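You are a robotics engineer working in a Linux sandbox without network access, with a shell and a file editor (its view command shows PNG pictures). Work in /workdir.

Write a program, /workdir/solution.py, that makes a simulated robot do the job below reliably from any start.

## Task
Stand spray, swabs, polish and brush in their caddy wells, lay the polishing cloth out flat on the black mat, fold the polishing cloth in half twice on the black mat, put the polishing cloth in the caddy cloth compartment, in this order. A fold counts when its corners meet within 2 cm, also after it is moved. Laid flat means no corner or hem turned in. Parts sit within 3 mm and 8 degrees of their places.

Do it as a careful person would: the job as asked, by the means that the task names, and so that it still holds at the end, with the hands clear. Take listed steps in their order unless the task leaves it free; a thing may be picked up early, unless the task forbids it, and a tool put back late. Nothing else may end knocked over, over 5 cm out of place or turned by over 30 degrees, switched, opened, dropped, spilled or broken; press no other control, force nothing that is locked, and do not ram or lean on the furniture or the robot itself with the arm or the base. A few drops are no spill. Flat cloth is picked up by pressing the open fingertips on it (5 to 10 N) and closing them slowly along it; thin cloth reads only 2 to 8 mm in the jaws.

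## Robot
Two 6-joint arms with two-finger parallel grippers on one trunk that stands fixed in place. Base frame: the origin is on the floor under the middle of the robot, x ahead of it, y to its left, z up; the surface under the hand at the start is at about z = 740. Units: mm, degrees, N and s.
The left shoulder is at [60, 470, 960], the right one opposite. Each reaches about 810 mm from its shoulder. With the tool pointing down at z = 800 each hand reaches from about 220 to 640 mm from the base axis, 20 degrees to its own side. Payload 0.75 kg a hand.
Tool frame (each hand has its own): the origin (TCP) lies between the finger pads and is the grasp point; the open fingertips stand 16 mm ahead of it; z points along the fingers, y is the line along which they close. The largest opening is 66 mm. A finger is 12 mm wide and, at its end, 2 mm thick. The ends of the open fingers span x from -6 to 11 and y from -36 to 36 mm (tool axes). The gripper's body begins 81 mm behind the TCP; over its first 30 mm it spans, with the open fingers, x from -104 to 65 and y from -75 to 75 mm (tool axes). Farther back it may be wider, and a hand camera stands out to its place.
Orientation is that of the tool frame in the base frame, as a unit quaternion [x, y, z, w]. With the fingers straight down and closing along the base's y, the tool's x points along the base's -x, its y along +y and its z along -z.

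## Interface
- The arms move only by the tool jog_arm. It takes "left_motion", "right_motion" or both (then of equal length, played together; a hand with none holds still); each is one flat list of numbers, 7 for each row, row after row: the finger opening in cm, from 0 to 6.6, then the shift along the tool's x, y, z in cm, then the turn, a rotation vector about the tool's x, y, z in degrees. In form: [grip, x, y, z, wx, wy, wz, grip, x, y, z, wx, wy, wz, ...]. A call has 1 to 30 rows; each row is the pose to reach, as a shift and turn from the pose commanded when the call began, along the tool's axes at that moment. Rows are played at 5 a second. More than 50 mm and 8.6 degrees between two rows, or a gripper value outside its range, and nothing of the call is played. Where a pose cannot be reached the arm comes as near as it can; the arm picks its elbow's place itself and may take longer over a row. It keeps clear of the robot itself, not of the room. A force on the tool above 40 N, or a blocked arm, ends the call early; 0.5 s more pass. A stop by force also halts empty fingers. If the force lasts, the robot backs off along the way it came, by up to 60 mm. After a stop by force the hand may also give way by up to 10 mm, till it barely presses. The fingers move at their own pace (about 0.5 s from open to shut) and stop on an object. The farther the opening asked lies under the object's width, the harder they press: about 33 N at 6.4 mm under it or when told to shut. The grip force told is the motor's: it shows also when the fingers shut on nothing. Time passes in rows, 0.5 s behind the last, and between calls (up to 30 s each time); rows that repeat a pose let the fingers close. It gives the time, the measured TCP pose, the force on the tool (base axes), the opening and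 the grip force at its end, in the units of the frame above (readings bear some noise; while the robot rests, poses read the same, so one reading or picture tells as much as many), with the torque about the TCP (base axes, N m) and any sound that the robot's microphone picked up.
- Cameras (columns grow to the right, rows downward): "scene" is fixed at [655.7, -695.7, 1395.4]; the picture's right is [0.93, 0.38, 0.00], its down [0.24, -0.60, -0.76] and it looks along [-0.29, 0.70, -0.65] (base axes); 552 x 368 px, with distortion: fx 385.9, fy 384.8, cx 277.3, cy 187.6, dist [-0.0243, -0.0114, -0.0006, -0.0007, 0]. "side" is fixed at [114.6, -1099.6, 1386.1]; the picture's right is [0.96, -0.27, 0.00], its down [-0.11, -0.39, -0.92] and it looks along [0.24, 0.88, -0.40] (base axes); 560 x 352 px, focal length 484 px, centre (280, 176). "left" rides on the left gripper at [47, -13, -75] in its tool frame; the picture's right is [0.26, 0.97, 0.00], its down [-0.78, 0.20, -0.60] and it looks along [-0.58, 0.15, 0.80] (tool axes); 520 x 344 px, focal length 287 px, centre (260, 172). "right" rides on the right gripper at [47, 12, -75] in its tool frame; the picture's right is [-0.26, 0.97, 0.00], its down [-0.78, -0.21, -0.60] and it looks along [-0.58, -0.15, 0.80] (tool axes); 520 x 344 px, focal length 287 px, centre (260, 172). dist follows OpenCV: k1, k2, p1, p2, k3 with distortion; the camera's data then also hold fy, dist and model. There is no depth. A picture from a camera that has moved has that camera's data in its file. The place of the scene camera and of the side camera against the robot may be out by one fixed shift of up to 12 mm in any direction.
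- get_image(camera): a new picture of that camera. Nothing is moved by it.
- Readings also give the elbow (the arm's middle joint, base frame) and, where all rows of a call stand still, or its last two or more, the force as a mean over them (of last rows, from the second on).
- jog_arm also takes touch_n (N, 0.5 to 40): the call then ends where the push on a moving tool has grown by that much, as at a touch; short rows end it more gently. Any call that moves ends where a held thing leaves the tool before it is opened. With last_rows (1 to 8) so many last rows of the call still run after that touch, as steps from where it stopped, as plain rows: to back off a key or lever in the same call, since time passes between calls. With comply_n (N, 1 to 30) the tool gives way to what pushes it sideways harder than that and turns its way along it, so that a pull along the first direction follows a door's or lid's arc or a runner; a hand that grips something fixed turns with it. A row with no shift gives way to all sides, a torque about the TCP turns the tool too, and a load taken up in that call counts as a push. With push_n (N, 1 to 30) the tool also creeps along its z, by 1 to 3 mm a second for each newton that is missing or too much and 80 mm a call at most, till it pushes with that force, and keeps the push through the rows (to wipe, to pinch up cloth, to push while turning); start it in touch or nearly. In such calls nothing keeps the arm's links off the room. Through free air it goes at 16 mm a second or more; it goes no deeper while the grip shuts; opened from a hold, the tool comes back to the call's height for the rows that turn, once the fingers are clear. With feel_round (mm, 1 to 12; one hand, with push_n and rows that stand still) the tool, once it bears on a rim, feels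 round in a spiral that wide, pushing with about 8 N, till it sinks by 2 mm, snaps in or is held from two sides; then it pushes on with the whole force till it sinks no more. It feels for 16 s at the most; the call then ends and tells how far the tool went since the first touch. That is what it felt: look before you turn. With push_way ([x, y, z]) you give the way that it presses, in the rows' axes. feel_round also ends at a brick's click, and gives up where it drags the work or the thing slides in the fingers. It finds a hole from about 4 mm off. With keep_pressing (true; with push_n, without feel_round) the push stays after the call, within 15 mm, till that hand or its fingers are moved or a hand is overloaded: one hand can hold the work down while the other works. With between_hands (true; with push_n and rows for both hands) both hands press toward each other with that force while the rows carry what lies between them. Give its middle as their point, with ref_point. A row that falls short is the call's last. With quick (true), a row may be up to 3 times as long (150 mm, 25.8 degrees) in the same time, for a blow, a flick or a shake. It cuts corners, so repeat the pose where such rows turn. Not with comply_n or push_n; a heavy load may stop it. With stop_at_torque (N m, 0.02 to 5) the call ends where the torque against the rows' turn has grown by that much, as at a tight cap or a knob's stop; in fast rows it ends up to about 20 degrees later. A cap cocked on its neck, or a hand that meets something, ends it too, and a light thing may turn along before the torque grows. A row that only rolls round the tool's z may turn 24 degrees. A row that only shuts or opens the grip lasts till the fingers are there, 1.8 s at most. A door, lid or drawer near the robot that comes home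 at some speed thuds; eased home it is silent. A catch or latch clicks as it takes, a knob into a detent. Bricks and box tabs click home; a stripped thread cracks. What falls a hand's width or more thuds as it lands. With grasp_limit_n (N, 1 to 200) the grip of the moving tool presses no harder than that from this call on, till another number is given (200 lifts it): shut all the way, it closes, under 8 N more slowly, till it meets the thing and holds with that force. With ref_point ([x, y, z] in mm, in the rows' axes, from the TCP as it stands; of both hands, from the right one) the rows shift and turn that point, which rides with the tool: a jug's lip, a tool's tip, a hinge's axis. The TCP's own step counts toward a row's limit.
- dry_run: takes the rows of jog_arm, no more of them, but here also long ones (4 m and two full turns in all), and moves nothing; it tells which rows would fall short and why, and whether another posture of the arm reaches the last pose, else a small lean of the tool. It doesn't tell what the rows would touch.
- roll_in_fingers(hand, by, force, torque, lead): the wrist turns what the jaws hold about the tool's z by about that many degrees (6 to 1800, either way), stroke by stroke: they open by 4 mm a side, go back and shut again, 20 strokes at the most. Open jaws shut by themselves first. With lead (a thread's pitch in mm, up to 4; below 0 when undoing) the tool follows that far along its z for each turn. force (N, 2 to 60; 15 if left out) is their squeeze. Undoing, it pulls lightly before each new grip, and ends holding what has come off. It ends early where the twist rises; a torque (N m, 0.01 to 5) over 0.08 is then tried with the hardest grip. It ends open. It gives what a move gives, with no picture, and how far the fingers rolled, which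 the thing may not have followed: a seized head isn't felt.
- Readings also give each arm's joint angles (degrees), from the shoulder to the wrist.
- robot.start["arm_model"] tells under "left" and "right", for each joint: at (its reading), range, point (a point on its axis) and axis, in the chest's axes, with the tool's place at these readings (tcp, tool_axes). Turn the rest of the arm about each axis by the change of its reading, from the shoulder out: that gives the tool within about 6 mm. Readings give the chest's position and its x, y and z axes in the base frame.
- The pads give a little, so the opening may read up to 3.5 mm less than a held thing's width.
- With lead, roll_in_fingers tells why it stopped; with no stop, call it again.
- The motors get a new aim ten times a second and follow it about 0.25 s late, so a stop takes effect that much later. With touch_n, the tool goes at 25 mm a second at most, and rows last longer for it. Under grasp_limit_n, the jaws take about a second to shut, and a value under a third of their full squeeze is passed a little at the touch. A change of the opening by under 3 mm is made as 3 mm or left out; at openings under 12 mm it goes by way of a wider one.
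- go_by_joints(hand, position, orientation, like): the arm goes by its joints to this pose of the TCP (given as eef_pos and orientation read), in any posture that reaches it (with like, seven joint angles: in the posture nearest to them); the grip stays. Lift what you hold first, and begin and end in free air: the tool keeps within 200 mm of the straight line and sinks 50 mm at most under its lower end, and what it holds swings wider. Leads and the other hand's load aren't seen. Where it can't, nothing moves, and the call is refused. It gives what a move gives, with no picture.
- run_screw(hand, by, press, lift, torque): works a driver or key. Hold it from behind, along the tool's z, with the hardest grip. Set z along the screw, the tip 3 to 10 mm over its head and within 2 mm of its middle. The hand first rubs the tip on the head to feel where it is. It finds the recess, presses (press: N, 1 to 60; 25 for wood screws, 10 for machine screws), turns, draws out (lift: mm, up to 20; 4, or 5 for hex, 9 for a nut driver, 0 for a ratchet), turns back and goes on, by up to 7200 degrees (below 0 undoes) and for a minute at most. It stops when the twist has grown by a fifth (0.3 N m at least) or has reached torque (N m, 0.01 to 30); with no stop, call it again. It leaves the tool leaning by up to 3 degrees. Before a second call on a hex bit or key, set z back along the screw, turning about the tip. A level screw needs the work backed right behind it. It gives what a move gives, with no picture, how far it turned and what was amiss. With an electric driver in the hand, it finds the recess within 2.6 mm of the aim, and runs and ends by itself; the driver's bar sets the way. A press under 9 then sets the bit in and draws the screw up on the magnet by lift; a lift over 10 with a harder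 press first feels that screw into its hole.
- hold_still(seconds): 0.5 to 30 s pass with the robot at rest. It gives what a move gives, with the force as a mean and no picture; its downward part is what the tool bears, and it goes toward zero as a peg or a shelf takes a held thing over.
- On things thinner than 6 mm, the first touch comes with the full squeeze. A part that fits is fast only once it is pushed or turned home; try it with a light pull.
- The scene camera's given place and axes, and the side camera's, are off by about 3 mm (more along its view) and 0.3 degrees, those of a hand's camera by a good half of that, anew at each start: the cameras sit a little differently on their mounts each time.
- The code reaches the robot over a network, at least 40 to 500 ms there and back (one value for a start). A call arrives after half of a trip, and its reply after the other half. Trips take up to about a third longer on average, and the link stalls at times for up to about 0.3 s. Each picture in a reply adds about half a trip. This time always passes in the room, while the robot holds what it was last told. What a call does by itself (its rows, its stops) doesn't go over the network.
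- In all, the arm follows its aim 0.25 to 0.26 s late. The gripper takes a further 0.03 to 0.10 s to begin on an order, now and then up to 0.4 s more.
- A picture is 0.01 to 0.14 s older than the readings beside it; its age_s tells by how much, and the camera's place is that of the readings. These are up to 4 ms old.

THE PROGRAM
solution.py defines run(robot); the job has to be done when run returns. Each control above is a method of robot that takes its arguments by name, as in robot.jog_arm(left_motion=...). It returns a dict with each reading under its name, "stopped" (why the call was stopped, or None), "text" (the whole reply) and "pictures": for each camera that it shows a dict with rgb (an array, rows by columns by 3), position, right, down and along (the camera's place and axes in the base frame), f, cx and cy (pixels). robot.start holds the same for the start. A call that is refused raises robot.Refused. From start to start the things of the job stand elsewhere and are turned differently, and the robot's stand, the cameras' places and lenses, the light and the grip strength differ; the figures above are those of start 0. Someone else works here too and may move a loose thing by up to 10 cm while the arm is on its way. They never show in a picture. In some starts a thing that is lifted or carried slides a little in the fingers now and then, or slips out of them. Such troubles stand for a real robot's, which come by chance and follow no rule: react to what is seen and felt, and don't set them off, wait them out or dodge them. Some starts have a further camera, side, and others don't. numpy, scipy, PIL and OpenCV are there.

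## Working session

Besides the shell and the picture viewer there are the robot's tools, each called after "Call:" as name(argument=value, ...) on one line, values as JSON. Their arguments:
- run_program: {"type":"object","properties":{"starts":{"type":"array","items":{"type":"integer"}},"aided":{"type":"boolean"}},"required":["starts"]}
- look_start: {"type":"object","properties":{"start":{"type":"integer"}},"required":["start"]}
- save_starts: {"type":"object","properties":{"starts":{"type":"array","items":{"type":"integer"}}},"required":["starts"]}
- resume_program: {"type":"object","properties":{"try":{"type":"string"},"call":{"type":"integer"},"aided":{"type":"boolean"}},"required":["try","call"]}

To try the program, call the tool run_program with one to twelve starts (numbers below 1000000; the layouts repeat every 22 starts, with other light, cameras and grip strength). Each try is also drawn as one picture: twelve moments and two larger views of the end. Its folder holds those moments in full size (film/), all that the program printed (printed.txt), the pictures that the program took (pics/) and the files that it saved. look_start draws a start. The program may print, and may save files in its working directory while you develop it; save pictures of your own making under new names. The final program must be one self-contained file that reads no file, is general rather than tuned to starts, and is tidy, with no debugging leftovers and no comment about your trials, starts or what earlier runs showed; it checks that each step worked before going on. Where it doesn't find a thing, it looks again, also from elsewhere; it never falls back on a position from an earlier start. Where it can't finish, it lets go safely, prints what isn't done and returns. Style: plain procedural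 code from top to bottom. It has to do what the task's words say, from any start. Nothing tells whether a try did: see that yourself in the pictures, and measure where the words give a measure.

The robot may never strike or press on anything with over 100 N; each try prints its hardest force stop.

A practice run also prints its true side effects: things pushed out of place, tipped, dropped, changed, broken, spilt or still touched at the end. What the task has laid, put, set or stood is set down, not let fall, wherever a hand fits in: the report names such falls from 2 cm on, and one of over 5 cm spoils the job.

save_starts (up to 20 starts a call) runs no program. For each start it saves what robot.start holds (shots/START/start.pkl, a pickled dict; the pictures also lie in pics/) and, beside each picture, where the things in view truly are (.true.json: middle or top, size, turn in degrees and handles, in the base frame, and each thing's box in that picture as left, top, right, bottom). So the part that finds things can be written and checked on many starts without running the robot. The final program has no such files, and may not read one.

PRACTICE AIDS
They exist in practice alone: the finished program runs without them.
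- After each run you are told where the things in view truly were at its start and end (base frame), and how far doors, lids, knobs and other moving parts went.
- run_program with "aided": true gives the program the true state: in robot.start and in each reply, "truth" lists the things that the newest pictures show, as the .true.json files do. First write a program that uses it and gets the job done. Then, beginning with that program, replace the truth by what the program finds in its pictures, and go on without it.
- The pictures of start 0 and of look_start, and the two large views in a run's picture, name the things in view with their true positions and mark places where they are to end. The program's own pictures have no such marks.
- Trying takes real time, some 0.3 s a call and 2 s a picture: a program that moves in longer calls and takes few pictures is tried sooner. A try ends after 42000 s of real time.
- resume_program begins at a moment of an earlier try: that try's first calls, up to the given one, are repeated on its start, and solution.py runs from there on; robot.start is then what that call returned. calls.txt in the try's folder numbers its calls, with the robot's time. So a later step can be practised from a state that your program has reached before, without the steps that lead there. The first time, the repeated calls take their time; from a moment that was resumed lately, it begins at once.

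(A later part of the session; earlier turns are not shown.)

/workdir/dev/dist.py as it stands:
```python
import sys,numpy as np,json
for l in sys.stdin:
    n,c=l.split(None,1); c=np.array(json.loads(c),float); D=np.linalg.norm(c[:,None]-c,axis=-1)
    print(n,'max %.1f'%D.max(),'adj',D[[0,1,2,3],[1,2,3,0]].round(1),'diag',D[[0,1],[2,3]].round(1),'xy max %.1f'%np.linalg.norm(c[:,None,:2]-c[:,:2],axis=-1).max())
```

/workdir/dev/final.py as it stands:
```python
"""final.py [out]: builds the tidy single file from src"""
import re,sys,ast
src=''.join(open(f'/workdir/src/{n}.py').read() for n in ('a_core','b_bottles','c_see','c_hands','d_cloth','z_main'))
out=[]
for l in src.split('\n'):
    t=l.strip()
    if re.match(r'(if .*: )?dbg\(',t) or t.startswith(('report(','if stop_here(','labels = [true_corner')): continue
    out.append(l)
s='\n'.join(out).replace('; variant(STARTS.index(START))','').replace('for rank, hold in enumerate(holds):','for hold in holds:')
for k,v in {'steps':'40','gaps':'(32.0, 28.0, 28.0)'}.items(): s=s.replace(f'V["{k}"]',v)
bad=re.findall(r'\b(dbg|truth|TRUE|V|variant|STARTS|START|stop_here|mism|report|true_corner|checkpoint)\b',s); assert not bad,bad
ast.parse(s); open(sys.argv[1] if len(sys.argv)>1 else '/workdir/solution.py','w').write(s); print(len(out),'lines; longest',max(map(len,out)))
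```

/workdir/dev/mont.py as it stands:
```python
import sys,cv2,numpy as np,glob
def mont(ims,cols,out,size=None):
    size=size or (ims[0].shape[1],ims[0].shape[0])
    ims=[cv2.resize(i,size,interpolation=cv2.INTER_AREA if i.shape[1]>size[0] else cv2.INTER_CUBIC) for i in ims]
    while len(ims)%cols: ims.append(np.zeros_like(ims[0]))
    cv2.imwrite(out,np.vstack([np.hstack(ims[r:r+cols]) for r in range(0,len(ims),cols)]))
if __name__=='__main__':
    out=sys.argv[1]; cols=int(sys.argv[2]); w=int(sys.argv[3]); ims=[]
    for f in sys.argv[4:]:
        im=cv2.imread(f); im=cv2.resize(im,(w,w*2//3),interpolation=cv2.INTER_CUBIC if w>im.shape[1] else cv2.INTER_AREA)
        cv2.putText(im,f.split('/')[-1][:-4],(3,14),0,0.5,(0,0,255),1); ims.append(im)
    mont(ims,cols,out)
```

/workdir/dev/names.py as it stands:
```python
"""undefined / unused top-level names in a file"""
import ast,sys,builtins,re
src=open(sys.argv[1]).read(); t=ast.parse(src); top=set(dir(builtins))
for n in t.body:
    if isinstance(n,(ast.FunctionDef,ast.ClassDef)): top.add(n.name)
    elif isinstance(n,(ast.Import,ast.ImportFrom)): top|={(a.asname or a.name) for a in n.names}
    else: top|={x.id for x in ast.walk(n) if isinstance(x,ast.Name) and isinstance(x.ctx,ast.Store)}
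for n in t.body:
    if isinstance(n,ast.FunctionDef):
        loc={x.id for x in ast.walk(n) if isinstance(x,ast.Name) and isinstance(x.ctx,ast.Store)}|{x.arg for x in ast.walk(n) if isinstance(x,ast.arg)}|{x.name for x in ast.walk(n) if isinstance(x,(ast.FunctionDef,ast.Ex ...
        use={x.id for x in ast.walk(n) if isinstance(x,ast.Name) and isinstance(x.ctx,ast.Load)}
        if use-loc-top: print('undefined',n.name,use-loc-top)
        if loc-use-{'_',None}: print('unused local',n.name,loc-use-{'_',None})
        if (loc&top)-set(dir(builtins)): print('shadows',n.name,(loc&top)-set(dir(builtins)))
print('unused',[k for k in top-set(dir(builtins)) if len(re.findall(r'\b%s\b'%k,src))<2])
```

```bash
cd /workdir && cat dev/m.sh; sed -n 1,40p dev/t_mock.py; python3 dev/final.py && python3 dev/names.py 2>&1 | tail -5; diff dev/final_053.py solution.py
```

```text
cd /workdir; sh dev/b.sh $V >/dev/null; sed -i "s/^STARTS=/STARTS=[$(echo $@ | tr ' ' ,)]+/" solution.py; python dev/t_mock.py $@ 2>&1 | cut -c1-170 | head -${H:-40}; sh dev/b.sh $V
"""offline check of the cloth stage: perfect arms, drawn pictures, scripted cloth"""
exec(open('dev/mock.py').read())
import cv2,time,traceback
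OUT={}
for s,n,lo,edge,*_ in pickle.load(open('view/corners.pkl','rb')): OUT.setdefault(int(s),[]).append(edge)
CAM={'left':([47,-13,-75],[0.26,0.97,0],[-0.78,0.2,-0.6],[-0.58,0.15,0.8]),'right':([47,12,-75],[-0.26,0.97,0],[-0.78,-0.21,-0.6],[-0.58,-0.15,0.8])}
for st in [int(a) for a in sys.argv[1:]] or [0,2,3,9,11,17,20]:
    os.getcwd=lambda:f'start{st}'
    G={}; exec(compile(open('/workdir/solution.py').read(),'sol','exec'),G); m,T=setup(G,st); S=G['S']; print('==',st); t0=time.time()
    W={'poly':OUT.get(st,OUT[0])[0]}
    def fm(): t=T['black mat']; S.x[30:33]=[*t['top'][:2],np.radians(t['yaw']+90)]; S.x[33:36]=[*G['from_frame'](S.x[30:33],(0,345)),S.x[32]]
    def get_image(camera):
        pic=dict(m.start['pictures'][camera])
        if camera in CAM:
            p,a=m.P[camera]; pic.update(position=p+a@CAM[camera][0],**{k:a@v for k,v in zip(('right','down','along'),CAM[camera][1:])})
        v=G['make_view'](camera,pic); im=np.full(pic['rgb'].shape,70,np.uint8); poly=W['poly']
        poly=np.concatenate([np.linspace(a,b,8) for a,b in zip(poly,np.roll(poly,-1,0))])
        cv2.fillPoly(im,[np.int32(G['project'](v,G['at'](poly,742)).clip(-5000,5000)*16)],(110,180,240),shift=4); pic['rgb']=im
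        return {'pictures':{camera:pic}}
    m.get_image=get_image
    def rect(xy,yaw,d,w): return G['from_frame'](np.r_[xy,yaw],[(0,-w/2),(d,-w/2),(d,w/2),(0,w/2)])
    def hook(name,after):
        f=G[name]
        def g(*a,**k):
            r=f(*a,**k); after(r,*a); return r
        G[name]=g
    def laid(r,grips,ends,way,path,*a):
        mid=np.mean([e[0] for e in ends.values()],0); L=path[0][0]
        print('   laid',L,*[np.r_[g[0],np.degrees(g[1:])].astype(int).tolist() for g in grips.values()])
        W['poly']=rect(mid-6*G['direction'](way),way,*(((286,149) if np.linalg.norm(ends['left'][0]-ends['right'][0])<200 else (272,296) if len(G['_OUT'])%2 else (286,296)) if L>300 else (149,149) if len(ends)==1 or np.linalg.norm(ends['left'][0]-ends['right'][0])<200 else (149,297)))
    hook('drag_lay',laid)
    hook('stow',lambda r,*a:(print('   stow',r,[o for o in G['_OUT'] if 'route' in o][-1][8:]),W.update(poly=rect(G['from_frame'](S.x[33:36],(-75,-40)),S.x[35],150,150))))
    hook('pull',lambda r,*a:r and (print('   pull'),W.update(poly=OUT.get(st,OUT[0])[1])))
    def shape(p): return G['from_frame'](np.r_[G['on_mat'](50,G['best_y']()),S.x[32]],p)
    sq=[(0,-148),(297,-148),(297,148)]
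    hook('draw_flat',lambda r,*a:r and (print('   draw',end=''),W.update(poly=shape(sq+[(7,141)]))))
    hook('stretch',lambda r,c,p,i,d:(print('   stretch',r,end=''),i==9 and W.update(poly=shape(sq+[(0,148)]))))
    hook('uncurl',lambda r,*a:print('   uncurl',r))
    hook('straighten',lambda r,*a:(print('   straighten',r),W.update(poly=W['half'])))
    hook('fold_second',lambda r,*a:r=='slip' and W.update(half=W['poly'],poly=W['poly']+0.1*(W['poly'][::-1]-W['poly'])))
1991 lines; longest 120
Traceback (most recent call last):
  File "/workdir/dev/names.py", line 3, in <module>
    src=open(sys.argv[1]).read(); t=ast.parse(src); top=set(dir(builtins))
             ~~~~~~~~^^^
IndexError: list index out of range
1376c1376
<     return 2.7 < grip_width("right") < 7.5
---
>     return 2.7 < grip_width("right") < 5.5
1434a1435,1444
> def pat_down(goals, shift):
>     """Presses the shut fingertips down beside their goals, coming in along the shift so that no corner turns over."""
>     pats = {hand: (p + shift, axes) for hand, (p, axes) in goals.items()}
>     for hand in pats:
>         set_grip(hand, 0.0)
>         lower(pats, UP - 0.55 * unit(shift))
>         press(hand, 3.0)
>     rise(pats, 28)
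> 
> 
1811,1812c1821,1823
<     span = norm((fingertips("left") - fingertips("right"))[:2]) + 11
<     xy, yaw = ends["left"][0] + span * direction(BACKWARDS + np.pi / 2), ends["right"][1]
---
>     span = norm((fingertips("left") - fingertips("right"))[:2]) + 3
>     grips["right"] = (grips["left"][0] + span * unit(hem - spine), *grips["right"][1:])
>     xy, yaw = ends["left"][0] + (span + 8) * direction(BACKWARDS + np.pi / 2), ends["right"][1]
1824c1835
<     """Nudges the four loose corners from both sides, which lines them up.
---
>     """Lines up the four loose corners by nudging them from both sides, where the fingers fit, and pats them down.
1826c1837
<     Returns the step's name, or None if the fingers do not fit beside them.
---
>     Returns the step's name, or None if no hand can get at them.
1833c1844,1845
<     if not grips or in_compartment(cloth) and np.abs(to_frame(frame("caddy"), xy) - COMPARTMENT).max() > 61:
---
>     off_middle = np.abs(to_frame(frame("caddy"), xy) - COMPARTMENT).max() if in_compartment(cloth) else 0.0
>     if not grips or off_middle > 73:
1838,1842c1850,1856
<     touch_down(goals, 3.0)
<     for gap in (34.0, 26.0, 20.0):
<         work_fingers(goals, gap, 3.0)
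<         work_fingers(goals, 60.0, 3.0)
<     rise(goals, 28)
---
>     if off_middle < 61:
>         touch_down(goals, 3.0)
>         for gap in (34.0, 26.0, 20.0):
>             work_fingers(goals, gap, 3.0)
>             work_fingers(goals, 60.0, 3.0)
>         rise(goals, 28)
>     pat_down(goals, -11 * at(direction(towards), 0))
1879c1893
<     for x, y in product(range(-150, -20, 10), range(-160, -20, 20)):
---
>     for x, y in product(range(-80, -20, 10), range(-160, -20, 20)):
1883c1897
<         routes.append((300 * abs(headings[-1] - final) + norm(via - start) + norm(end - via), points, headings))
---
>         routes.append((600 * abs(headings[-1] - final - 0.07) + norm(via - start) + norm(end - via), points, headings))
1928c1942
<         ragged = last != "square" or box.dents[2] > 6 and history[-3:] != 3 * ["square"]
---
>         ragged = last != "square" or box.dents[2] > 6 and history[-2:] != 2 * ["square"]
```

```bash
cd /workdir && python3 dev/names.py solution.py; cp solution.py dev/final_060.py
```

```text
unused ['run']
```

Call:
run_program(starts=[1025,1026,1027,1028,1029,1030,1031,1032,1033,1034,1035,1036])

```text
start 1025: the program ran to its end; ended at 828 s after 591 calls; force stops 0; side effects: none; picture: runs/060_start1025/film.png
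truly, at the start (base frame, mm): spray bottle middle [346.0, 42.0, 791.0], turned -160.0 degrees; swab tube middle [274.0, 399.0, 781.0], turned 40.0 degrees; polish bottle middle [273.0, 318.0, 777.0], turned -141.0 degrees; lens brush middle [314.0, 243.0, 780.0], turned -124.0 degrees; polishing cloth middle [583.0, -101.0, 754.0], its own corners [[564.0, 12.0, 741.0], [594.0, -72.0, 741.0], [689.0, -222.0, 741.0], [468.0, -111.0, 741.0]], 36% lying open; black mat top [480.0, -78.0, 740.0], turned -90.0 degrees; caddy cloth compartment top [482.0, 227.0, 744.0], turned -90.0 degrees; disc care caddy middle [482.0, 267.0, 753.0], turned -90.0 degrees
truly, at the end (base frame, mm): spray bottle middle [558.0, 365.0, 795.0], turned -104.0 degrees; swab tube middle [508.0, 366.0, 785.0], turned 58.0 degrees; polish bottle middle [460.0, 367.0, 781.0], turned -105.0 degrees; lens brush middle [414.0, 367.0, 784.0], turned -79.0 degrees; polishing cloth middle [489.0, 233.0, 749.0], its own corners [[430.0, 155.0, 745.0], [427.0, 159.0, 751.0], [424.0, 158.0, 750.0], [425.0, 157.0, 745.0]], 26% lying open; black mat top [480.0, -78.0, 740.0], turned -90.0 degrees; caddy cloth compartment top [482.0, 227.0, 744.0], turned -90.0 degrees; disc care caddy middle [482.0, 266.0, 753.0], turned -90.0 degrees

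start 1026: the program ran to its end; ended at 960 s after 659 calls; force stops 0; side effects: none; picture: runs/060_start1026/film.png
truly, at the start (base frame, mm): spray bottle middle [458.0, 37.0, 791.0], turned -168.0 degrees; swab tube middle [355.0, 422.0, 781.0], turned -36.0 degrees; polish bottle middle [343.0, 216.0, 777.0], turned -129.0 degrees; lens brush middle [317.0, 331.0, 780.0], turned -63.0 degrees; polishing cloth middle [591.0, -88.0, 756.0], its own corners [[531.0, 4.0, 741.0], [587.0, -75.0, 741.0], [705.0, -202.0, 741.0], [523.0, -101.0, 741.0]], 32% lying open; black mat top [483.0, -109.0, 740.0], turned -93.0 degrees; caddy cloth compartment top [501.0, 196.0, 744.0], turned -93.0 degrees; disc care caddy middle [503.0, 235.0, 753.0], turned -93.0 degrees
truly, at the end (base frame, mm): spray bottle middle [583.0, 330.0, 795.0], turned -125.0 degrees; swab tube middle [534.0, 333.0, 785.0], turned -30.0 degrees; polish bottle middle [485.0, 336.0, 781.0], turned -89.0 degrees; lens brush middle [441.0, 339.0, 784.0], turned -37.0 degrees; polishing cloth middle [509.0, 207.0, 748.0], its own corners [[443.0, 136.0, 746.0], [443.0, 137.0, 755.0], [436.0, 140.0, 749.0], [436.0, 137.0, 747.0]], 26% lying open; black mat top [483.0, -109.0, 740.0], turned -93.0 degrees; caddy cloth compartment top [501.0, 196.0, 744.0], turned -93.0 degrees; disc care caddy middle [504.0, 235.0, 753.0], turned -93.0 degrees

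start 1027: the program ran to its end; ended at 924 s after 604 calls; force stops 0; side effects: none; picture: runs/060_start1027/film.png
truly, at the start (base frame, mm): spray bottle middle [325.0, 218.0, 791.0], turned 66.0 degrees; swab tube middle [335.0, 2.0, 781.0], turned 157.0 degrees; polish bottle middle [280.0, 367.0, 777.0], turned -107.0 degrees; lens brush middle [316.0, 268.0, 780.0], turned -74.0 degrees; polishing cloth middle [505.0, -55.0, 755.0], its own corners [[452.0, 45.0, 741.0], [514.0, -38.0, 741.0], [636.0, -148.0, 741.0], [403.0, -117.0, 741.0]], 33% lying open; black mat top [483.0, -83.0, 740.0], turned -90.0 degrees; caddy cloth compartment top [485.0, 222.0, 744.0], turned -90.0 degrees; disc care caddy middle [485.0, 262.0, 753.0], turned -90.0 degrees
truly, at the end (base frame, mm): spray bottle middle [561.0, 361.0, 795.0], turned 139.0 degrees; swab tube middle [511.0, 361.0, 785.0], turned -147.0 degrees; polish bottle middle [462.0, 362.0, 781.0], turned -81.0 degrees; lens brush middle [418.0, 363.0, 784.0], turned -36.0 degrees; polishing cloth middle [492.0, 231.0, 750.0], its own corners [[432.0, 156.0, 749.0], [427.0, 158.0, 752.0], [425.0, 159.0, 752.0], [425.0, 158.0, 749.0]], 25% lying open; black mat top [483.0, -83.0, 740.0], turned -90.0 degrees; caddy cloth compartment top [485.0, 222.0, 744.0], turned -91.0 degrees; disc care caddy middle [485.0, 262.0, 753.0], turned -91.0 degrees

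start 1028: the program ran to its end; ended at 908 s after 595 calls; force stops 0; side effects: none; picture: runs/060_start1028/film.png
truly, at the start (base frame, mm): spray bottle middle [330.0, 233.0, 791.0], turned 69.0 degrees; swab tube middle [329.0, 68.0, 781.0], turned -58.0 degrees; polish bottle middle [317.0, 324.0, 777.0], turned 139.0 degrees; lens brush middle [268.0, 302.0, 780.0], turned -93.0 degrees; polishing cloth middle [500.0, -26.0, 756.0], its own corners [[456.0, 73.0, 741.0], [500.0, -6.0, 741.0], [612.0, -134.0, 741.0], [393.0, -34.0, 741.0]], 33% lying open; black mat top [504.0, -48.0, 740.0], turned -87.0 degrees; caddy cloth compartment top [487.0, 257.0, 744.0], turned -87.0 degrees; disc care caddy middle [485.0, 297.0, 753.0], turned -87.0 degrees
truly, at the end (base frame, mm): spray bottle middle [553.0, 400.0, 795.0], turned 109.0 degrees; swab tube middle [502.0, 398.0, 785.0], turned -6.0 degrees; polish bottle middle [456.0, 395.0, 781.0], turned 127.0 degrees; lens brush middle [411.0, 392.0, 784.0], turned -51.0 degrees; polishing cloth middle [491.0, 272.0, 750.0], its own corners [[435.0, 195.0, 746.0], [435.0, 192.0, 751.0], [432.0, 194.0, 749.0], [433.0, 194.0, 748.0]], 25% lying open; black mat top [504.0, -48.0, 740.0], turned -87.0 degrees; caddy cloth compartment top [486.0, 257.0, 744.0], turned -87.0 degrees; disc care caddy middle [484.0, 297.0, 753.0], turned -87.0 degrees

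start 1029: the program ran to its end; ended at 854 s after 598 calls; force stops 0; side effects: none; picture: runs/060_start1029/film.png
truly, at the start (base frame, mm): spray bottle middle [334.0, 394.0, 791.0], turned -92.0 degrees; swab tube middle [291.0, 144.0, 781.0], turned 20.0 degrees; polish bottle middle [377.0, 21.0, 777.0], turned -98.0 degrees; lens brush middle [301.0, 232.0, 780.0], turned -96.0 degrees; polishing cloth middle [498.0, -131.0, 754.0], its own corners [[500.0, -20.0, 741.0], [517.0, -117.0, 741.0], [577.0, -278.0, 741.0], [370.0, -123.0, 741.0]], 38% lying open; black mat top [475.0, -112.0, 740.0], turned -93.0 degrees; caddy cloth compartment top [493.0, 193.0, 744.0], turned -93.0 degrees; disc care caddy middle [496.0, 233.0, 753.0], turned -93.0 degrees
truly, at the end (base frame, mm): spray bottle middle [575.0, 328.0, 795.0], turned -80.0 degrees; swab tube middle [526.0, 331.0, 785.0], turned 71.0 degrees; polish bottle middle [479.0, 334.0, 781.0], turned -47.0 degrees; lens brush middle [433.0, 336.0, 784.0], turned -59.0 degrees; polishing cloth middle [500.0, 195.0, 751.0], its own corners [[432.0, 127.0, 746.0], [431.0, 133.0, 753.0], [427.0, 132.0, 751.0], [429.0, 131.0, 748.0]], 24% lying open; black mat top [475.0, -112.0, 740.0], turned -93.0 degrees; caddy cloth compartment top [493.0, 193.0, 744.0], turned -94.0 degrees; disc care caddy middle [496.0, 233.0, 753.0], turned -94.0 degrees

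start 1030: the program ran to its end; ended at 1002 s after 595 calls; force stops 0; side effects: none; picture: runs/060_start1030/film.png
truly, at the start (base frame, mm): spray bottle middle [337.0, 455.0, 791.0], turned 153.0 degrees; swab tube middle [315.0, 227.0, 781.0], turned 14.0 degrees; polish bottle middle [321.0, -3.0, 777.0], turned -7.0 degrees; lens brush middle [319.0, 308.0, 780.0], turned -78.0 degrees; polishing cloth middle [571.0, -34.0, 754.0], its own corners [[547.0, 79.0, 741.0], [579.0, -8.0, 741.0], [673.0, -156.0, 741.0], [459.0, -45.0, 744.0]], 36% lying open; black mat top [486.0, -63.0, 740.0], turned -90.0 degrees; caddy cloth compartment top [488.0, 243.0, 744.0], turned -90.0 degrees; disc care caddy middle [488.0, 282.0, 753.0], turned -90.0 degrees
truly, at the end (base frame, mm): spray bottle middle [564.0, 381.0, 795.0], turned 155.0 degrees; swab tube middle [514.0, 382.0, 785.0], turned 56.0 degrees; polish bottle middle [466.0, 382.0, 781.0], turned 54.0 degrees; lens brush middle [421.0, 383.0, 784.0], turned -46.0 degrees; polishing cloth middle [491.0, 252.0, 748.0], its own corners [[431.0, 173.0, 747.0], [430.0, 176.0, 751.0], [428.0, 176.0, 749.0], [429.0, 173.0, 749.0]], 25% lying open; black mat top [486.0, -63.0, 740.0], turned -90.0 degrees; caddy cloth compartment top [488.0, 243.0, 744.0], turned -90.0 degrees; disc care caddy middle [489.0, 282.0, 753.0], turned -90.0 degrees

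start 1031: the program ran to its end; ended at 280 s after 203 calls; force stops 0; side effects: none; picture: runs/060_start1031/film.png
truly, at the start (base frame, mm): spray bottle middle [314.0, 316.0, 791.0], turned 150.0 degrees; swab tube middle [447.0, 64.0, 781.0], turned 145.0 degrees; polish bottle middle [337.0, 265.0, 777.0], turned 172.0 degrees; lens brush middle [419.0, 439.0, 780.0], turned -75.0 degrees; polishing cloth middle [475.0, -132.0, 755.0], its own corners [[468.0, -16.0, 741.0], [494.0, -99.0, 741.0], [571.0, -256.0, 741.0], [387.0, -138.0, 741.0]], 35% lying open; black mat top [463.0, -87.0, 740.0], turned -95.0 degrees; caddy cloth compartment top [491.0, 217.0, 744.0], turned -95.0 degrees; disc care caddy middle [494.0, 257.0, 753.0], turned -95.0 degrees
truly, at the end (base frame, mm): spray bottle middle [578.0, 349.0, 795.0], turned -161.0 degrees; swab tube middle [528.0, 354.0, 785.0], turned -174.0 degrees; polish bottle middle [294.0, 222.0, 752.0], turned 143.0 degrees; lens brush middle [419.0, 439.0, 780.0], turned -75.0 degrees; polishing cloth middle [475.0, -132.0, 755.0], its own corners [[468.0, -16.0, 741.0], [494.0, -99.0, 741.0], [571.0, -256.0, 741.0], [387.0, -138.0, 741.0]], 35% lying open; black mat top [463.0, -87.0, 740.0], turned -95.0 degrees; caddy cloth compartment top [491.0, 217.0, 744.0], turned -95.0 degrees; disc care caddy middle [495.0, 257.0, 753.0], turned -95.0 degrees
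Not done: polish, brush, polishing cloth (the polish would not go into its well)

start 1032: the program ran to its end; ended at 970 s after 671 calls; force stops 0; side effects: none; picture: runs/060_start1032/film.png
truly, at the start (base frame, mm): spray bottle middle [323.0, 125.0, 791.0], turned -116.0 degrees; swab tube middle [433.0, 429.0, 781.0], turned 98.0 degrees; polish bottle middle [324.0, 452.0, 777.0], turned -38.0 degrees; lens brush middle [312.0, 247.0, 780.0], turned -62.0 degrees; polishing cloth middle [507.0, -162.0, 754.0], its own corners [[504.0, -54.0, 741.0], [521.0, -135.0, 741.0], [581.0, -305.0, 741.0], [434.0, -156.0, 741.0]], 34% lying open; black mat top [488.0, -94.0, 740.0], turned -92.0 degrees; caddy cloth compartment top [501.0, 211.0, 744.0], turned -92.0 degrees; disc care caddy middle [502.0, 250.0, 753.0], turned -92.0 degrees
truly, at the end (base frame, mm): spray bottle middle [581.0, 347.0, 795.0], turned -60.0 degrees; swab tube middle [530.0, 349.0, 785.0], turned 100.0 degrees; polish bottle middle [483.0, 350.0, 781.0], turned -35.0 degrees; lens brush middle [437.0, 352.0, 784.0], turned -17.0 degrees; polishing cloth middle [511.0, 217.0, 749.0], its own corners [[446.0, 143.0, 746.0], [445.0, 145.0, 751.0], [440.0, 145.0, 750.0], [443.0, 143.0, 747.0]], 25% lying open; black mat top [488.0, -94.0, 740.0], turned -92.0 degrees; caddy cloth compartment top [502.0, 210.0, 744.0], turned -92.0 degrees; disc care caddy middle [503.0, 250.0, 753.0], turned -92.0 degrees

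start 1033: the program ran to its end; ended at 1042 s after 625 calls; force stops 0; side effects: none; picture: runs/060_start1033/film.png
truly, at the start (base frame, mm): spray bottle middle [374.0, 444.0, 791.0], turned -152.0 degrees; swab tube middle [468.0, -14.0, 781.0], turned -19.0 degrees; polish bottle middle [309.0, 259.0, 777.0], turned -126.0 degrees; lens brush middle [369.0, 301.0, 780.0], turned -106.0 degrees; polishing cloth middle [503.0, -136.0, 754.0], its own corners [[493.0, -38.0, 741.0], [475.0, -125.0, 741.0], [555.0, -286.0, 741.0], [419.0, -130.0, 741.0]], 32% lying open; black mat top [486.0, -85.0, 740.0], turned -94.0 degrees; caddy cloth compartment top [508.0, 220.0, 744.0], turned -94.0 degrees; disc care caddy middle [511.0, 259.0, 753.0], turned -94.0 degrees
truly, at the end (base frame, mm): spray bottle middle [593.0, 352.0, 795.0], turned -151.0 degrees; swab tube middle [543.0, 357.0, 785.0], turned 28.0 degrees; polish bottle middle [496.0, 361.0, 781.0], turned -120.0 degrees; lens brush middle [451.0, 363.0, 784.0], turned -83.0 degrees; polishing cloth middle [516.0, 229.0, 748.0], its own corners [[448.0, 158.0, 745.0], [444.0, 161.0, 749.0], [443.0, 161.0, 747.0], [447.0, 159.0, 746.0]], 26% lying open; black mat top [486.0, -85.0, 740.0], turned -94.0 degrees; caddy cloth compartment top [509.0, 219.0, 744.0], turned -94.0 degrees; disc care caddy middle [512.0, 259.0, 753.0], turned -94.0 degrees

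start 1034: the program ran to its end; ended at 994 s after 598 calls; force stops 0; side effects: none; picture: runs/060_start1034/film.png
truly, at the start (base frame, mm): spray bottle middle [293.0, 143.0, 791.0], turned 93.0 degrees; swab tube middle [340.0, 249.0, 781.0], turned -36.0 degrees; polish bottle middle [308.0, 427.0, 777.0], turned 44.0 degrees; lens brush middle [363.0, 410.0, 780.0], turned -122.0 degrees; polishing cloth middle [544.0, -66.0, 756.0], its own corners [[564.0, 45.0, 741.0], [556.0, -48.0, 741.0], [621.0, -171.0, 745.0], [433.0, -35.0, 741.0]], 31% lying open; black mat top [479.0, -76.0, 740.0], turned -93.0 degrees; caddy cloth compartment top [495.0, 229.0, 744.0], turned -93.0 degrees; disc care caddy middle [497.0, 269.0, 753.0], turned -93.0 degrees
truly, at the end (base frame, mm): spray bottle middle [576.0, 364.0, 795.0], turned 144.0 degrees; swab tube middle [527.0, 366.0, 785.0], turned -1.0 degrees; polish bottle middle [480.0, 368.0, 781.0], turned 51.0 degrees; lens brush middle [433.0, 371.0, 784.0], turned -111.0 degrees; polishing cloth middle [506.0, 237.0, 748.0], its own corners [[443.0, 165.0, 746.0], [443.0, 159.0, 749.0], [438.0, 165.0, 749.0], [438.0, 165.0, 747.0]], 26% lying open; black mat top [479.0, -76.0, 740.0], turned -93.0 degrees; caddy cloth compartment top [496.0, 228.0, 744.0], turned -93.0 degrees; disc care caddy middle [498.0, 268.0, 753.0], turned -93.0 degrees

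start 1035: the program ran to its end; ended at 929 s after 590 calls; force stops 0; side effects: none; picture: runs/060_start1035/film.png
truly, at the start (base frame, mm): spray bottle middle [348.0, 228.0, 791.0], turned -140.0 degrees; swab tube middle [366.0, 93.0, 781.0], turned 29.0 degrees; polish bottle middle [323.0, 313.0, 777.0], turned 102.0 degrees; lens brush middle [309.0, 402.0, 780.0], turned -59.0 degrees; polishing cloth middle [595.0, -124.0, 753.0], its own corners [[610.0, -9.0, 741.0], [605.0, -108.0, 741.0], [635.0, -265.0, 741.0], [472.0, -119.0, 741.0]], 35% lying open; black mat top [494.0, -73.0, 740.0], turned -94.0 degrees; caddy cloth compartment top [515.0, 232.0, 744.0], turned -94.0 degrees; disc care caddy middle [517.0, 271.0, 753.0], turned -94.0 degrees
truly, at the end (base frame, mm): spray bottle middle [599.0, 365.0, 795.0], turned -105.0 degrees; swab tube middle [549.0, 369.0, 785.0], turned 76.0 degrees; polish bottle middle [502.0, 373.0, 781.0], turned 129.0 degrees; lens brush middle [456.0, 376.0, 784.0], turned -47.0 degrees; polishing cloth middle [523.0, 243.0, 748.0], its own corners [[456.0, 172.0, 746.0], [451.0, 175.0, 750.0], [448.0, 176.0, 748.0], [452.0, 174.0, 747.0]], 25% lying open; black mat top [494.0, -73.0, 740.0], turned -94.0 degrees; caddy cloth compartment top [515.0, 232.0, 744.0], turned -94.0 degrees; disc care caddy middle [518.0, 271.0, 753.0], turned -94.0 degrees

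start 1036: the program ran to its end; ended at 1016 s after 699 calls; force stops 0; side effects: none; picture: runs/060_start1036/film.png
truly, at the start (base frame, mm): spray bottle middle [320.0, 141.0, 791.0], turned 13.0 degrees; swab tube middle [345.0, 429.0, 781.0], turned -164.0 degrees; polish bottle middle [362.0, 231.0, 777.0], turned -114.0 degrees; lens brush middle [348.0, 370.0, 780.0], turned -121.0 degrees; polishing cloth middle [557.0, -151.0, 754.0], its own corners [[552.0, -34.0, 741.0], [571.0, -123.0, 742.0], [655.0, -274.0, 741.0], [438.0, -162.0, 741.0]], 34% lying open; black mat top [496.0, -123.0, 740.0], turned -96.0 degrees; caddy cloth compartment top [527.0, 181.0, 744.0], turned -96.0 degrees; disc care caddy middle [531.0, 220.0, 753.0], turned -96.0 degrees
truly, at the end (base frame, mm): spray bottle middle [615.0, 312.0, 795.0], turned 59.0 degrees; swab tube middle [564.0, 317.0, 785.0], turned -109.0 degrees; polish bottle middle [518.0, 321.0, 781.0], turned -82.0 degrees; lens brush middle [473.0, 326.0, 784.0], turned -107.0 degrees; polishing cloth middle [533.0, 188.0, 750.0], its own corners [[467.0, 119.0, 749.0], [457.0, 126.0, 750.0], [456.0, 127.0, 748.0], [457.0, 127.0, 746.0]], 25% lying open; black mat top [496.0, -123.0, 740.0], turned -96.0 degrees; caddy cloth compartment top [527.0, 181.0, 744.0], turned -96.0 degrees; disc care caddy middle [531.0, 220.0, 753.0], turned -96.0 degrees
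```

```bash
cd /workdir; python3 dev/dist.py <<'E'
1025 [[430.0, 155.0, 745.0], [427.0, 159.0, 751.0], [424.0, 158.0, 750.0], [425.0, 157.0, 745.0]]
1026 [[443.0, 136.0, 746.0], [443.0, 137.0, 755.0], [436.0, 140.0, 749.0], [436.0, 137.0, 747.0]]
1027 [[432.0, 156.0, 749.0], [427.0, 158.0, 752.0], [425.0, 159.0, 752.0], [425.0, 158.0, 749.0]]
1028 [[435.0, 195.0, 746.0], [435.0, 192.0, 751.0], [432.0, 194.0, 749.0], [433.0, 194.0, 748.0]]
1029 [[432.0, 127.0, 746.0], [431.0, 133.0, 753.0], [427.0, 132.0, 751.0], [429.0, 131.0, 748.0]]
1030 [[431.0, 173.0, 747.0], [430.0, 176.0, 751.0], [428.0, 176.0, 749.0], [429.0, 173.0, 749.0]]
1032 [[446.0, 143.0, 746.0], [445.0, 145.0, 751.0], [440.0, 145.0, 750.0], [443.0, 143.0, 747.0]]
1033 [[448.0, 158.0, 745.0], [444.0, 161.0, 749.0], [443.0, 161.0, 747.0], [447.0, 159.0, 746.0]]
1034 [[443.0, 165.0, 746.0], [443.0, 159.0, 749.0], [438.0, 165.0, 749.0], [438.0, 165.0, 747.0]]
1035 [[456.0, 172.0, 746.0], [451.0, 175.0, 750.0], [448.0, 176.0, 748.0], [452.0, 174.0, 747.0]]
1036 [[467.0, 119.0, 749.0], [457.0, 126.0, 750.0], [456.0, 127.0, 748.0], [457.0, 127.0, 746.0]]
E
ls runs/060_start1031/pics/*.png | xargs -n1 basename | tr '\n' ' '; sed -n 100,150p runs/060_start1031/calls.txt | tr '\n' ';'
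```

```text
1025 max 8.4 adj [7.8 3.3 5.2 5.4] diag [8.4 6.6] xy max 6.7
1026 max 10.6 adj [9.1 9.7 3.6 7.1] diag [ 8.6 10.6] xy max 8.1
1027 max 8.2 adj [6.2 2.2 3.2 7.3] diag [8.2 3.6] xy max 7.6
1028 max 5.8 adj [5.8 4.1 1.4 3. ] diag [4.4 4.1] xy max 3.6
1029 max 9.3 adj [9.3 4.6 3.7 5.4] diag [8.7 5.7] xy max 7.1
1030 max 5.1 adj [5.1 2.8 3.2 2.8] diag [4.7 3.7] xy max 4.2
1032 max 7.5 adj [5.5 5.1 4.7 3.2] diag [7.5 4.9] xy max 6.3
1033 max 6.4 adj [6.4 2.2 4.6 1.7] diag [6.2 4.7] xy max 5.8
1034 max 8.1 adj [6.7 7.8 2.  5.1] diag [5.8 8.1] xy max 7.8
1035 max 9.2 adj [7.1 3.7 4.6 4.6] diag [9.2 3.3] xy max 8.9
1036 max 13.6 adj [12.2  2.4  2.2 13.2] diag [13.6  4.1] xy max 13.6
000_left.png 000_right.png 000_scene.png 000_side.png 002_scene.png 004_left.png 007_left.png 009_left.png 013_right.png 016_right.png 018_right.png 022_left.png 024_left.png 027_left.png 029_left.png 031_left.png 034_left.png 036_left.png 039_left.png 041_left.png 044_left.png 047_left.png 062_left.png 067_left.png 071_left.png 086_left.png 089_left.png 092_left.png 106_left.png 112_left.png 118_left.png 134_left.png 137_left.png 140_left.png 154_left.png 156_left.png 158_left.png 160_left.png 163_left.png 165_left.png 171_left.png 173_left.png 175_left.png 177_left.png 180_left.png 182_left.png 188_left.png 190_left.png 192_left.png 194_left.png 196_left.png 198_left.png 204_left.png 206_left.png 208_left.png 211_left.png 213_left.png 215_left.png 221_left.png 223_left.png 225_left.png 227_left.png 229_left.png 231_left.png 100 138.1 s jog_arm;101 139.1 s jog_arm;102 140.2 s jog_arm;103 141.3 s jog_arm;104 143.8 s jog_arm;105 144.8 s jog_arm;106 145.9 s jog_arm;107 147.0 s jog_arm;108 149.1 s jog_arm;109 150.9 s jog_arm;110 152.6 s jog_arm;111 155.2 s jog_arm;112 155.6 s get_image;113 158.2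 s jog_arm;114 158.6 s get_image;115 160.1 s jog_arm;116 161.2 s jog_arm;117 161.6 s get_image;118 163.3 s jog_arm;119 164.4 s jog_arm;120 165.5 s jog_arm;121 166.5 s jog_arm;122 168.4 s jog_arm;123 170.3 s jog_arm;124 171.8 s jog_arm;125 173.4 s jog_arm;126 174.9 s jog_arm;127 176.4 s jog_arm;128 178.7 s jog_arm;129 179.1 s get_image;130 181.0 s jog_arm;131 181.3 s get_image;132 183.1 s jog_arm;133 183.7 s get_image;134 185.4 s jog_arm;135 185.8 s get_image;136 187.3 s jog_arm;137 187.7 s get_image;138 189.2 s jog_arm;139 189.6 s get_image;140 192.5 s jog_arm;141 194.3 s jog_arm;142 196.2 s jog_arm;143 199.5 s jog_arm;144 199.9 s get_image;145 201.8 s jog_arm;146 202.2 s get_image;147 203.9 s jog_arm;148 204.3 s get_image;149 206.0 s jog_arm;150 206.4 s get_image;
```

View /workdir/runs/060_start1031/film.png

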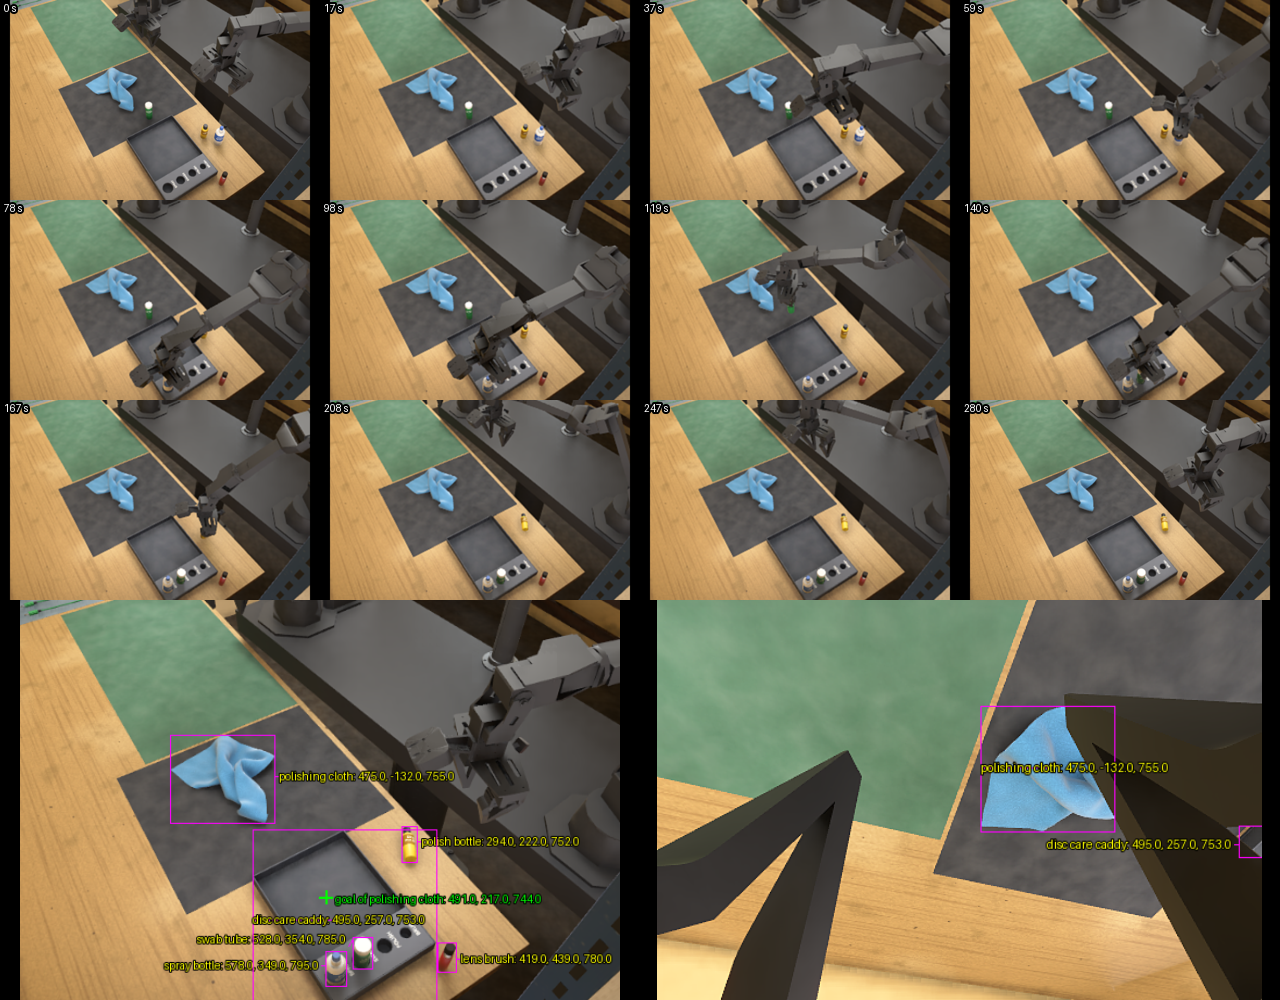

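```bash
cd /workdir && grep -l "RETRY" runs/*/dbg.txt | while read f; do echo $f; grep -B3 -m1 "RETRY" $f | cut -c1-330; done 2>/dev/null | head -70; P=runs/060_start1031/pics; python3 dev/mont.py view/m.png 3 520 $P/137_left.png $P/140_left.png $P/154_left.png $P/156_left.png $P/158_left.png $P/160_left.png
```

```text
runs/009_start22/dbg.txt
[122 t164] sunk [ -0.2  -0.2 -14. ] [-4.3, 1.3, 3.1]
[126 t167] home [  1.7  -0.7 -23.5] [2.5, -0.4, 12.6] {'name': 'swab tube', 'centre': [527.0, 367.0, 785.0], 'size': [27.0, 27.0, 82.0], 'yaw': 0.0, 'tilt': 0, 'foot_top_z': [744.0, 826.0]}
[131 t174] seated swabs [0.3 0.2 1.3] 0.62 0.82 {'name': 'swab tube', 'centre': [527.0, 367.0, 785.0], 'size': [27.0, 27.0, 82.0], 'yaw': 0.0, 'tilt': 0, 'foot_top_z': [744.0, 826.0]} [497.0, 268.0, 753.0]
[134 t178] RETRY polish None None {'name': 'polish bottle', 'centre': [308.0, 427.0, 777.0], 'size': [24.0, 24.0, 74.0], 'yaw': 44.0, 'tilt': 0, 'foot_top_z': [740.0, 814.0]}
runs/009_start4/dbg.txt
[106 t134] sunk [ -0.4  -2.9 -18.9] [-0.8, 0.2, 2.5]
[109 t137] home [  0.8  -3.4 -19.1] [-6.5, 0.4, 16.5] {'name': 'swab tube', 'centre': [458.0, 434.0, 786.0], 'size': [27.0, 27.0, 82.0], 'yaw': 85.0, 'tilt': 4, 'foot_top_z': [744.0, 828.0]}
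[114 t143] seated swabs [-0.8  0.1  0.5] 0.59 0.70 {'name': 'swab tube', 'centre': [455.0, 433.0, 785.0], 'size': [27.0, 27.0, 82.0], 'yaw': 84.0, 'tilt': 0, 'foot_top_z': [744.0, 826.0]} [444.0, 331.0, 753.0]
[117 t147] RETRY polish None None {'name': 'polish bottle', 'centre': [260.0, 459.0, 777.0], 'size': [24.0, 24.0, 74.0], 'yaw': 154.0, 'tilt': 0, 'foot_top_z': [740.0, 814.0]}
runs/009_start7/dbg.txt
[115 t162] search polish False 0.86 [331. 337. 740.] [0. 0. 1.]
[115 t162] search brush False 0.91 [334. 421. 740.] [0. 0. 1.]
[115 t162] search swabs True 0.23 [390. 586. 753.] [-1.  0.  0.]
[118 t178] RETRY swabs None None {'name': 'swab tube', 'centre': [296.0, 154.0, 781.0], 'size': [27.0, 27.0, 82.0], 'yaw': -126.0, 'tilt': 0, 'foot_top_z': [740.0, 822.0]}
runs/010_start8/dbg.txt
[63 t88] sunk [  2.8   0.3 -24.4] [9.0, -1.0, 8.5]
[65 t90] home [  2.9   0.5 -24.5] [1.8, -0.6, 11.9] {'name': 'spray bottle', 'centre': [592.0, 438.0, 795.0], 'size': [32.0, 32.0, 102.0], 'yaw': -171.0, 'tilt': 0, 'foot_top_z': [744.0, 846.0]}
[70 t96] seated spray [0.5 0.2 1. ] 0.67 0.29 {'name': 'spray bottle', 'centre': [592.0, 438.0, 795.0], 'size': [32.0, 32.0, 102.0], 'yaw': -171.0, 'tilt': 0, 'foot_top_z': [744.0, 846.0]} [512.0, 344.0, 753.0]
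[70 t96] RETRY spray (array([-2.1, -0.1, 62.6]), array([-0.,  0., -1.])) True {'name': 'spray bottle', 'centre': [592.0, 438.0, 795.0], 'size': [32.0, 32.0, 102.0], 'yaw': -171.0, 'tilt': 0, 'foot_top_z': [744.0, 846.0]}
runs/027_start17/dbg.txt
[70 t75] sunk [ -9.8   1.  -18.3] [-2.9, 1.2, 11.6]
[73 t77] home [ -9.4   1.2 -18.4] [-8.8, 3.8, 31.8] {'name': 'polish bottle', 'centre': [457.0, 335.0, 788.0], 'size': [24.0, 24.0, 74.0], 'yaw': -66.0, 'tilt': 47, 'foot_top_z': [751.0, 826.0]}
[78 t84] seated polish [0.2 0.1 1.2] 0.14 0.48 {'name': 'polish bottle', 'centre': [449.0, 334.0, 778.0], 'size': [24.0, 24.0, 74.0], 'yaw': -90.0, 'tilt': 90, 'foot_top_z': [761.0, 794.0]} [496.0, 232.0, 753.0]
[78 t84] RETRY polish (array([ 0.4, -0. , 52.7]), array([-0.,  0., -1.])) True {'name': 'polish bottle', 'centre': [449.0, 334.0, 778.0], 'size': [24.0, 24.0, 74.0], 'yaw': -90.0, 'tilt': 90, 'foot_top_z': [761.0, 794.0]}
runs/031_start32/dbg.txt
[70 t80] sunk [  0.1  -0.5 -14.6] [-2.2, 0.5, 2.3]
[74 t84] home [  1.9  -0.6 -23.2] [0.3, 0.1, 10.1] {'name': 'spray bottle', 'centre': [560.0, 325.0, 795.0], 'size': [32.0, 32.0, 102.0], 'yaw': -29.0, 'tilt': 0, 'foot_top_z': [744.0, 846.0]}
[79 t90] seated spray [0.6 0.4 0.4] 0.79 0.00 {'name': 'spray bottle', 'centre': [560.0, 326.0, 795.0], 'size': [32.0, 32.0, 102.0], 'yaw': -29.0, 'tilt': 0, 'foot_top_z': [744.0, 846.0]} [475.0, 235.0, 753.0]
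[79 t90] RETRY spray (array([-0.8,  0.2, 62.6]), array([ 0., -0., -1.])) True {'name': 'spray bottle', 'centre': [560.0, 326.0, 795.0], 'size': [32.0, 32.0, 102.0], 'yaw': -29.0, 'tilt': 0, 'foot_top_z': [744.0, 846.0]}
runs/032_start23/dbg.txt
[40 t48] sight spray [346.6 225.9 740. ] 0.92 [348.0, 228.0, 791.0]
[48 t58] grip spray 30.00 [-2.2  1.1 -0.7] 23.70
[49 t58]    REPLY stopped in row 3 (left hand): the held thing left the tool; the commanded pose is now the measured one []
[52 t63] RETRY spray (array([-3.1,  0. , 63.3]), array([ 0., -0., -1.])) False {'name': 'spray bottle', 'centre': [338.0, 233.0, 791.0], 'size': [32.0, 32.0, 102.0], 'yaw': -143.0, 'tilt': 0, 'foot_top_z': [740.0, 842.0]}
runs/032_start25/dbg.txt
[70 t95]    REPLY stopped in row 8 (left hand): it sank and bears again, or is held from two sides; the commanded pose is now the measured one ['the left tool went since the first touch: [4.0, 0.2, -9.4]']
[70 t107] sunk [  9.7   0.4 -14.4] [-0.1, -1.1, 3.1]
[72 t109] held spray [ 6.  -0.4 62.6] [-12.    0.2 -55.7] 0.78 13 [0, 18, 7] off [-10.9   1.1  20.9] {'name': 'spray bottle', 'centre': [535.0, 418.0, 841.0], 'size': [32.0, 32.0, 102.0], 'yaw': -70.0, 'tilt': 12, 'foot_top_z': [787.0, 895.0]}
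[97 t144] RETRY spray (array([-2.4, -0.2, 61.1]), array([ 0.,  0., -1.])) False {'name': 'spray bottle', 'centre': [479.0, 132.0, 791.0], 'size': [32.0, 32.0, 102.0], 'yaw': -114.0, 'tilt': 0, 'foot_top_z': [740.0, 842.0]}
runs/032_start32/dbg.txt
[40 t49] search spray False 0.82 [398.1  48.5 740. ] [0. 0. 1.]
[40 t49] sight spray [400.9  48.7 740. ] 1.00 [405.0, 45.0, 791.0]
[46 t57] grip spray 30.00 [ 1.3  1.8 -0.9] 21.30
[50 t62] RETRY spray (array([-0.6, -0.1, 63.1]), array([-0.,  0., -1.])) False {'name': 'spray bottle', 'centre': [402.0, 55.0, 791.0], 'size': [32.0, 32.0, 102.0], 'yaw': -76.0, 'tilt': 0, 'foot_top_z': [740.0, 842.0]}
runs/033_start32/dbg.txt
[70 t80] sunk [ -0.1  -0.2 -14.2] [-0.3, 0.2, 1.6]
[74 t84] home [  1.1  -0.3 -23.1] [-0.5, 2.2, 10.4] {'name': 'spray bottle', 'centre': [560.0, 325.0, 795.0], 'size': [32.0, 32.0, 102.0], 'yaw': -28.0, 'tilt': 1, 'foot_top_z': [744.0, 846.0]}
[79 t90] seated spray [-0.2  0.1 -0.5] 0.76 0.00 {'name': 'spray bottle', 'centre': [559.0, 326.0, 795.0], 'size': [32.0, 32.0, 102.0], 'yaw': -28.0, 'tilt': 0, 'foot_top_z': [744.0, 846.0]} [475.0, 235.0, 753.0]
[79 t90] RETRY spray (array([ 0.1, -0.2, 63.2]), array([ 0.,  0., -1.])) True {'name': 'spray bottle', 'centre': [559.0, 326.0, 795.0], 'size': [32.0, 32.0, 102.0], 'yaw': -28.0, 'tilt': 0, 'foot_top_z': [744.0, 846.0]}
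runs/039_start120/dbg.txt
[67 t98]    REPLY None ['the left tool went since the first touch: [-0.8, -0.1, -1.1]']
[67 t116] sunk [ 2.  -2.  -2.9] [8.0, -0.7, 8.6]
[69 t118] held spray [-12.9  -0.7  59.9] [  5.6   0.7 -56.7] 0.98 13 [0, 9, 13] off [-5.4 -3.   7.8] {'name': 'spray bottle', 'centre': [546.0, 324.0, 825.0], 'size': [32.0, 32.0, 102.0], 'yaw': -26.0, 'tilt': 9, 'foot_top_z': [772.0, 879.0]}
[93 t154] RETRY spray (array([-2.5,  0.1, 60.4]), array([ 0., -0., -1.])) False {'name': 'spray bottle', 'centre': [406.0, 45.0, 791.0], 'size': [32.0, 32.0, 102.0], 'yaw': -71.0, 'tilt': 0, 'foot_top_z': [740.0, 842.0]}
runs/048_start860/dbg.txt
[65 t72]    REPLY None ['the left tool went since the first touch: [0.3, 0.1, -2.3]']
[65 t90] sunk [ 4.1 -1.8 -4.3] [14.5, -0.1, 9.0]
[67 t91] held spray [-7.  -0.4 60.6] [  5.7   0.8 -56.7] 1.00 13 [0, 13, 18] off [ -7.6 -10.1  10.9] {'name': 'spray bottle', 'centre': [600.0, 303.0, 828.0], 'size': [32.0, 32.0, 102.0], 'yaw': 51.0, 'tilt': 7, 'foot_top_z': [775.0, 882.0]}
[89 t120] RETRY spray (array([-1.2,  0.1, 62.1]), array([-0., -0., -1.])) False {'name': 'spray bottle', 'centre': [321.0, 140.0, 791.0], 'size': [32.0, 32.0, 102.0], 'yaw': 7.0, 'tilt': 0, 'foot_top_z': [740.0, 842.0]}
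runs/049_start895/dbg.txt
[39 t44] sight spray [330.1 218.1 740. ] 0.98 [325.0, 218.0, 791.0]
[45 t51] grip spray 29.80 [-1.1  0.2 -2.2] 21.60
[46 t51]    REPLY stopped in row 3 (left hand): the held thing left the tool; the commanded pose is now the measured one []
[49 t57] RETRY spray (array([-0.5, -0.1, 61.8]), array([-0.,  0., -1.])) False {'name': 'spray bottle', 'centre': [361.0, 278.0, 773.0], 'size': [32.0, 32.0, 102.0], 'yaw': -46.0, 'tilt': 68, 'foot_top_z': [733.0, 813.0]}
runs/052_start22020/dbg.txt
[65 t69]    REPLY None ['the left tool went since the first touch: [4.9, -0.4, -0.4]']
[65 t86] sunk [ 8.1 -1.2 -2.5] [5.1, -2.5, 10.9]
[67 t88] held spray [ 4.5 -1.  63. ] [ -5.2   0.7 -56.8] 0.94 1 [0, 16, 4] off [-7.5  2.8 11.9] {'name': 'spray bottle', 'centre': [574.0, 350.0, 830.0], 'size': [32.0, 32.0, 102.0], 'yaw': -59.0, 'tilt': 2, 'foot_top_z': [778.0, 881.0]}
[90 t114] RETRY spray (array([ 0.2, -0.1, 62.9]), array([-0.,  0., -1.])) False {'name': 'spray bottle', 'centre': [326.0, 124.0, 791.0], 'size': [32.0, 32.0, 102.0], 'yaw': -109.0, 'tilt': 0, 'foot_top_z': [740.0, 842.0]}
```

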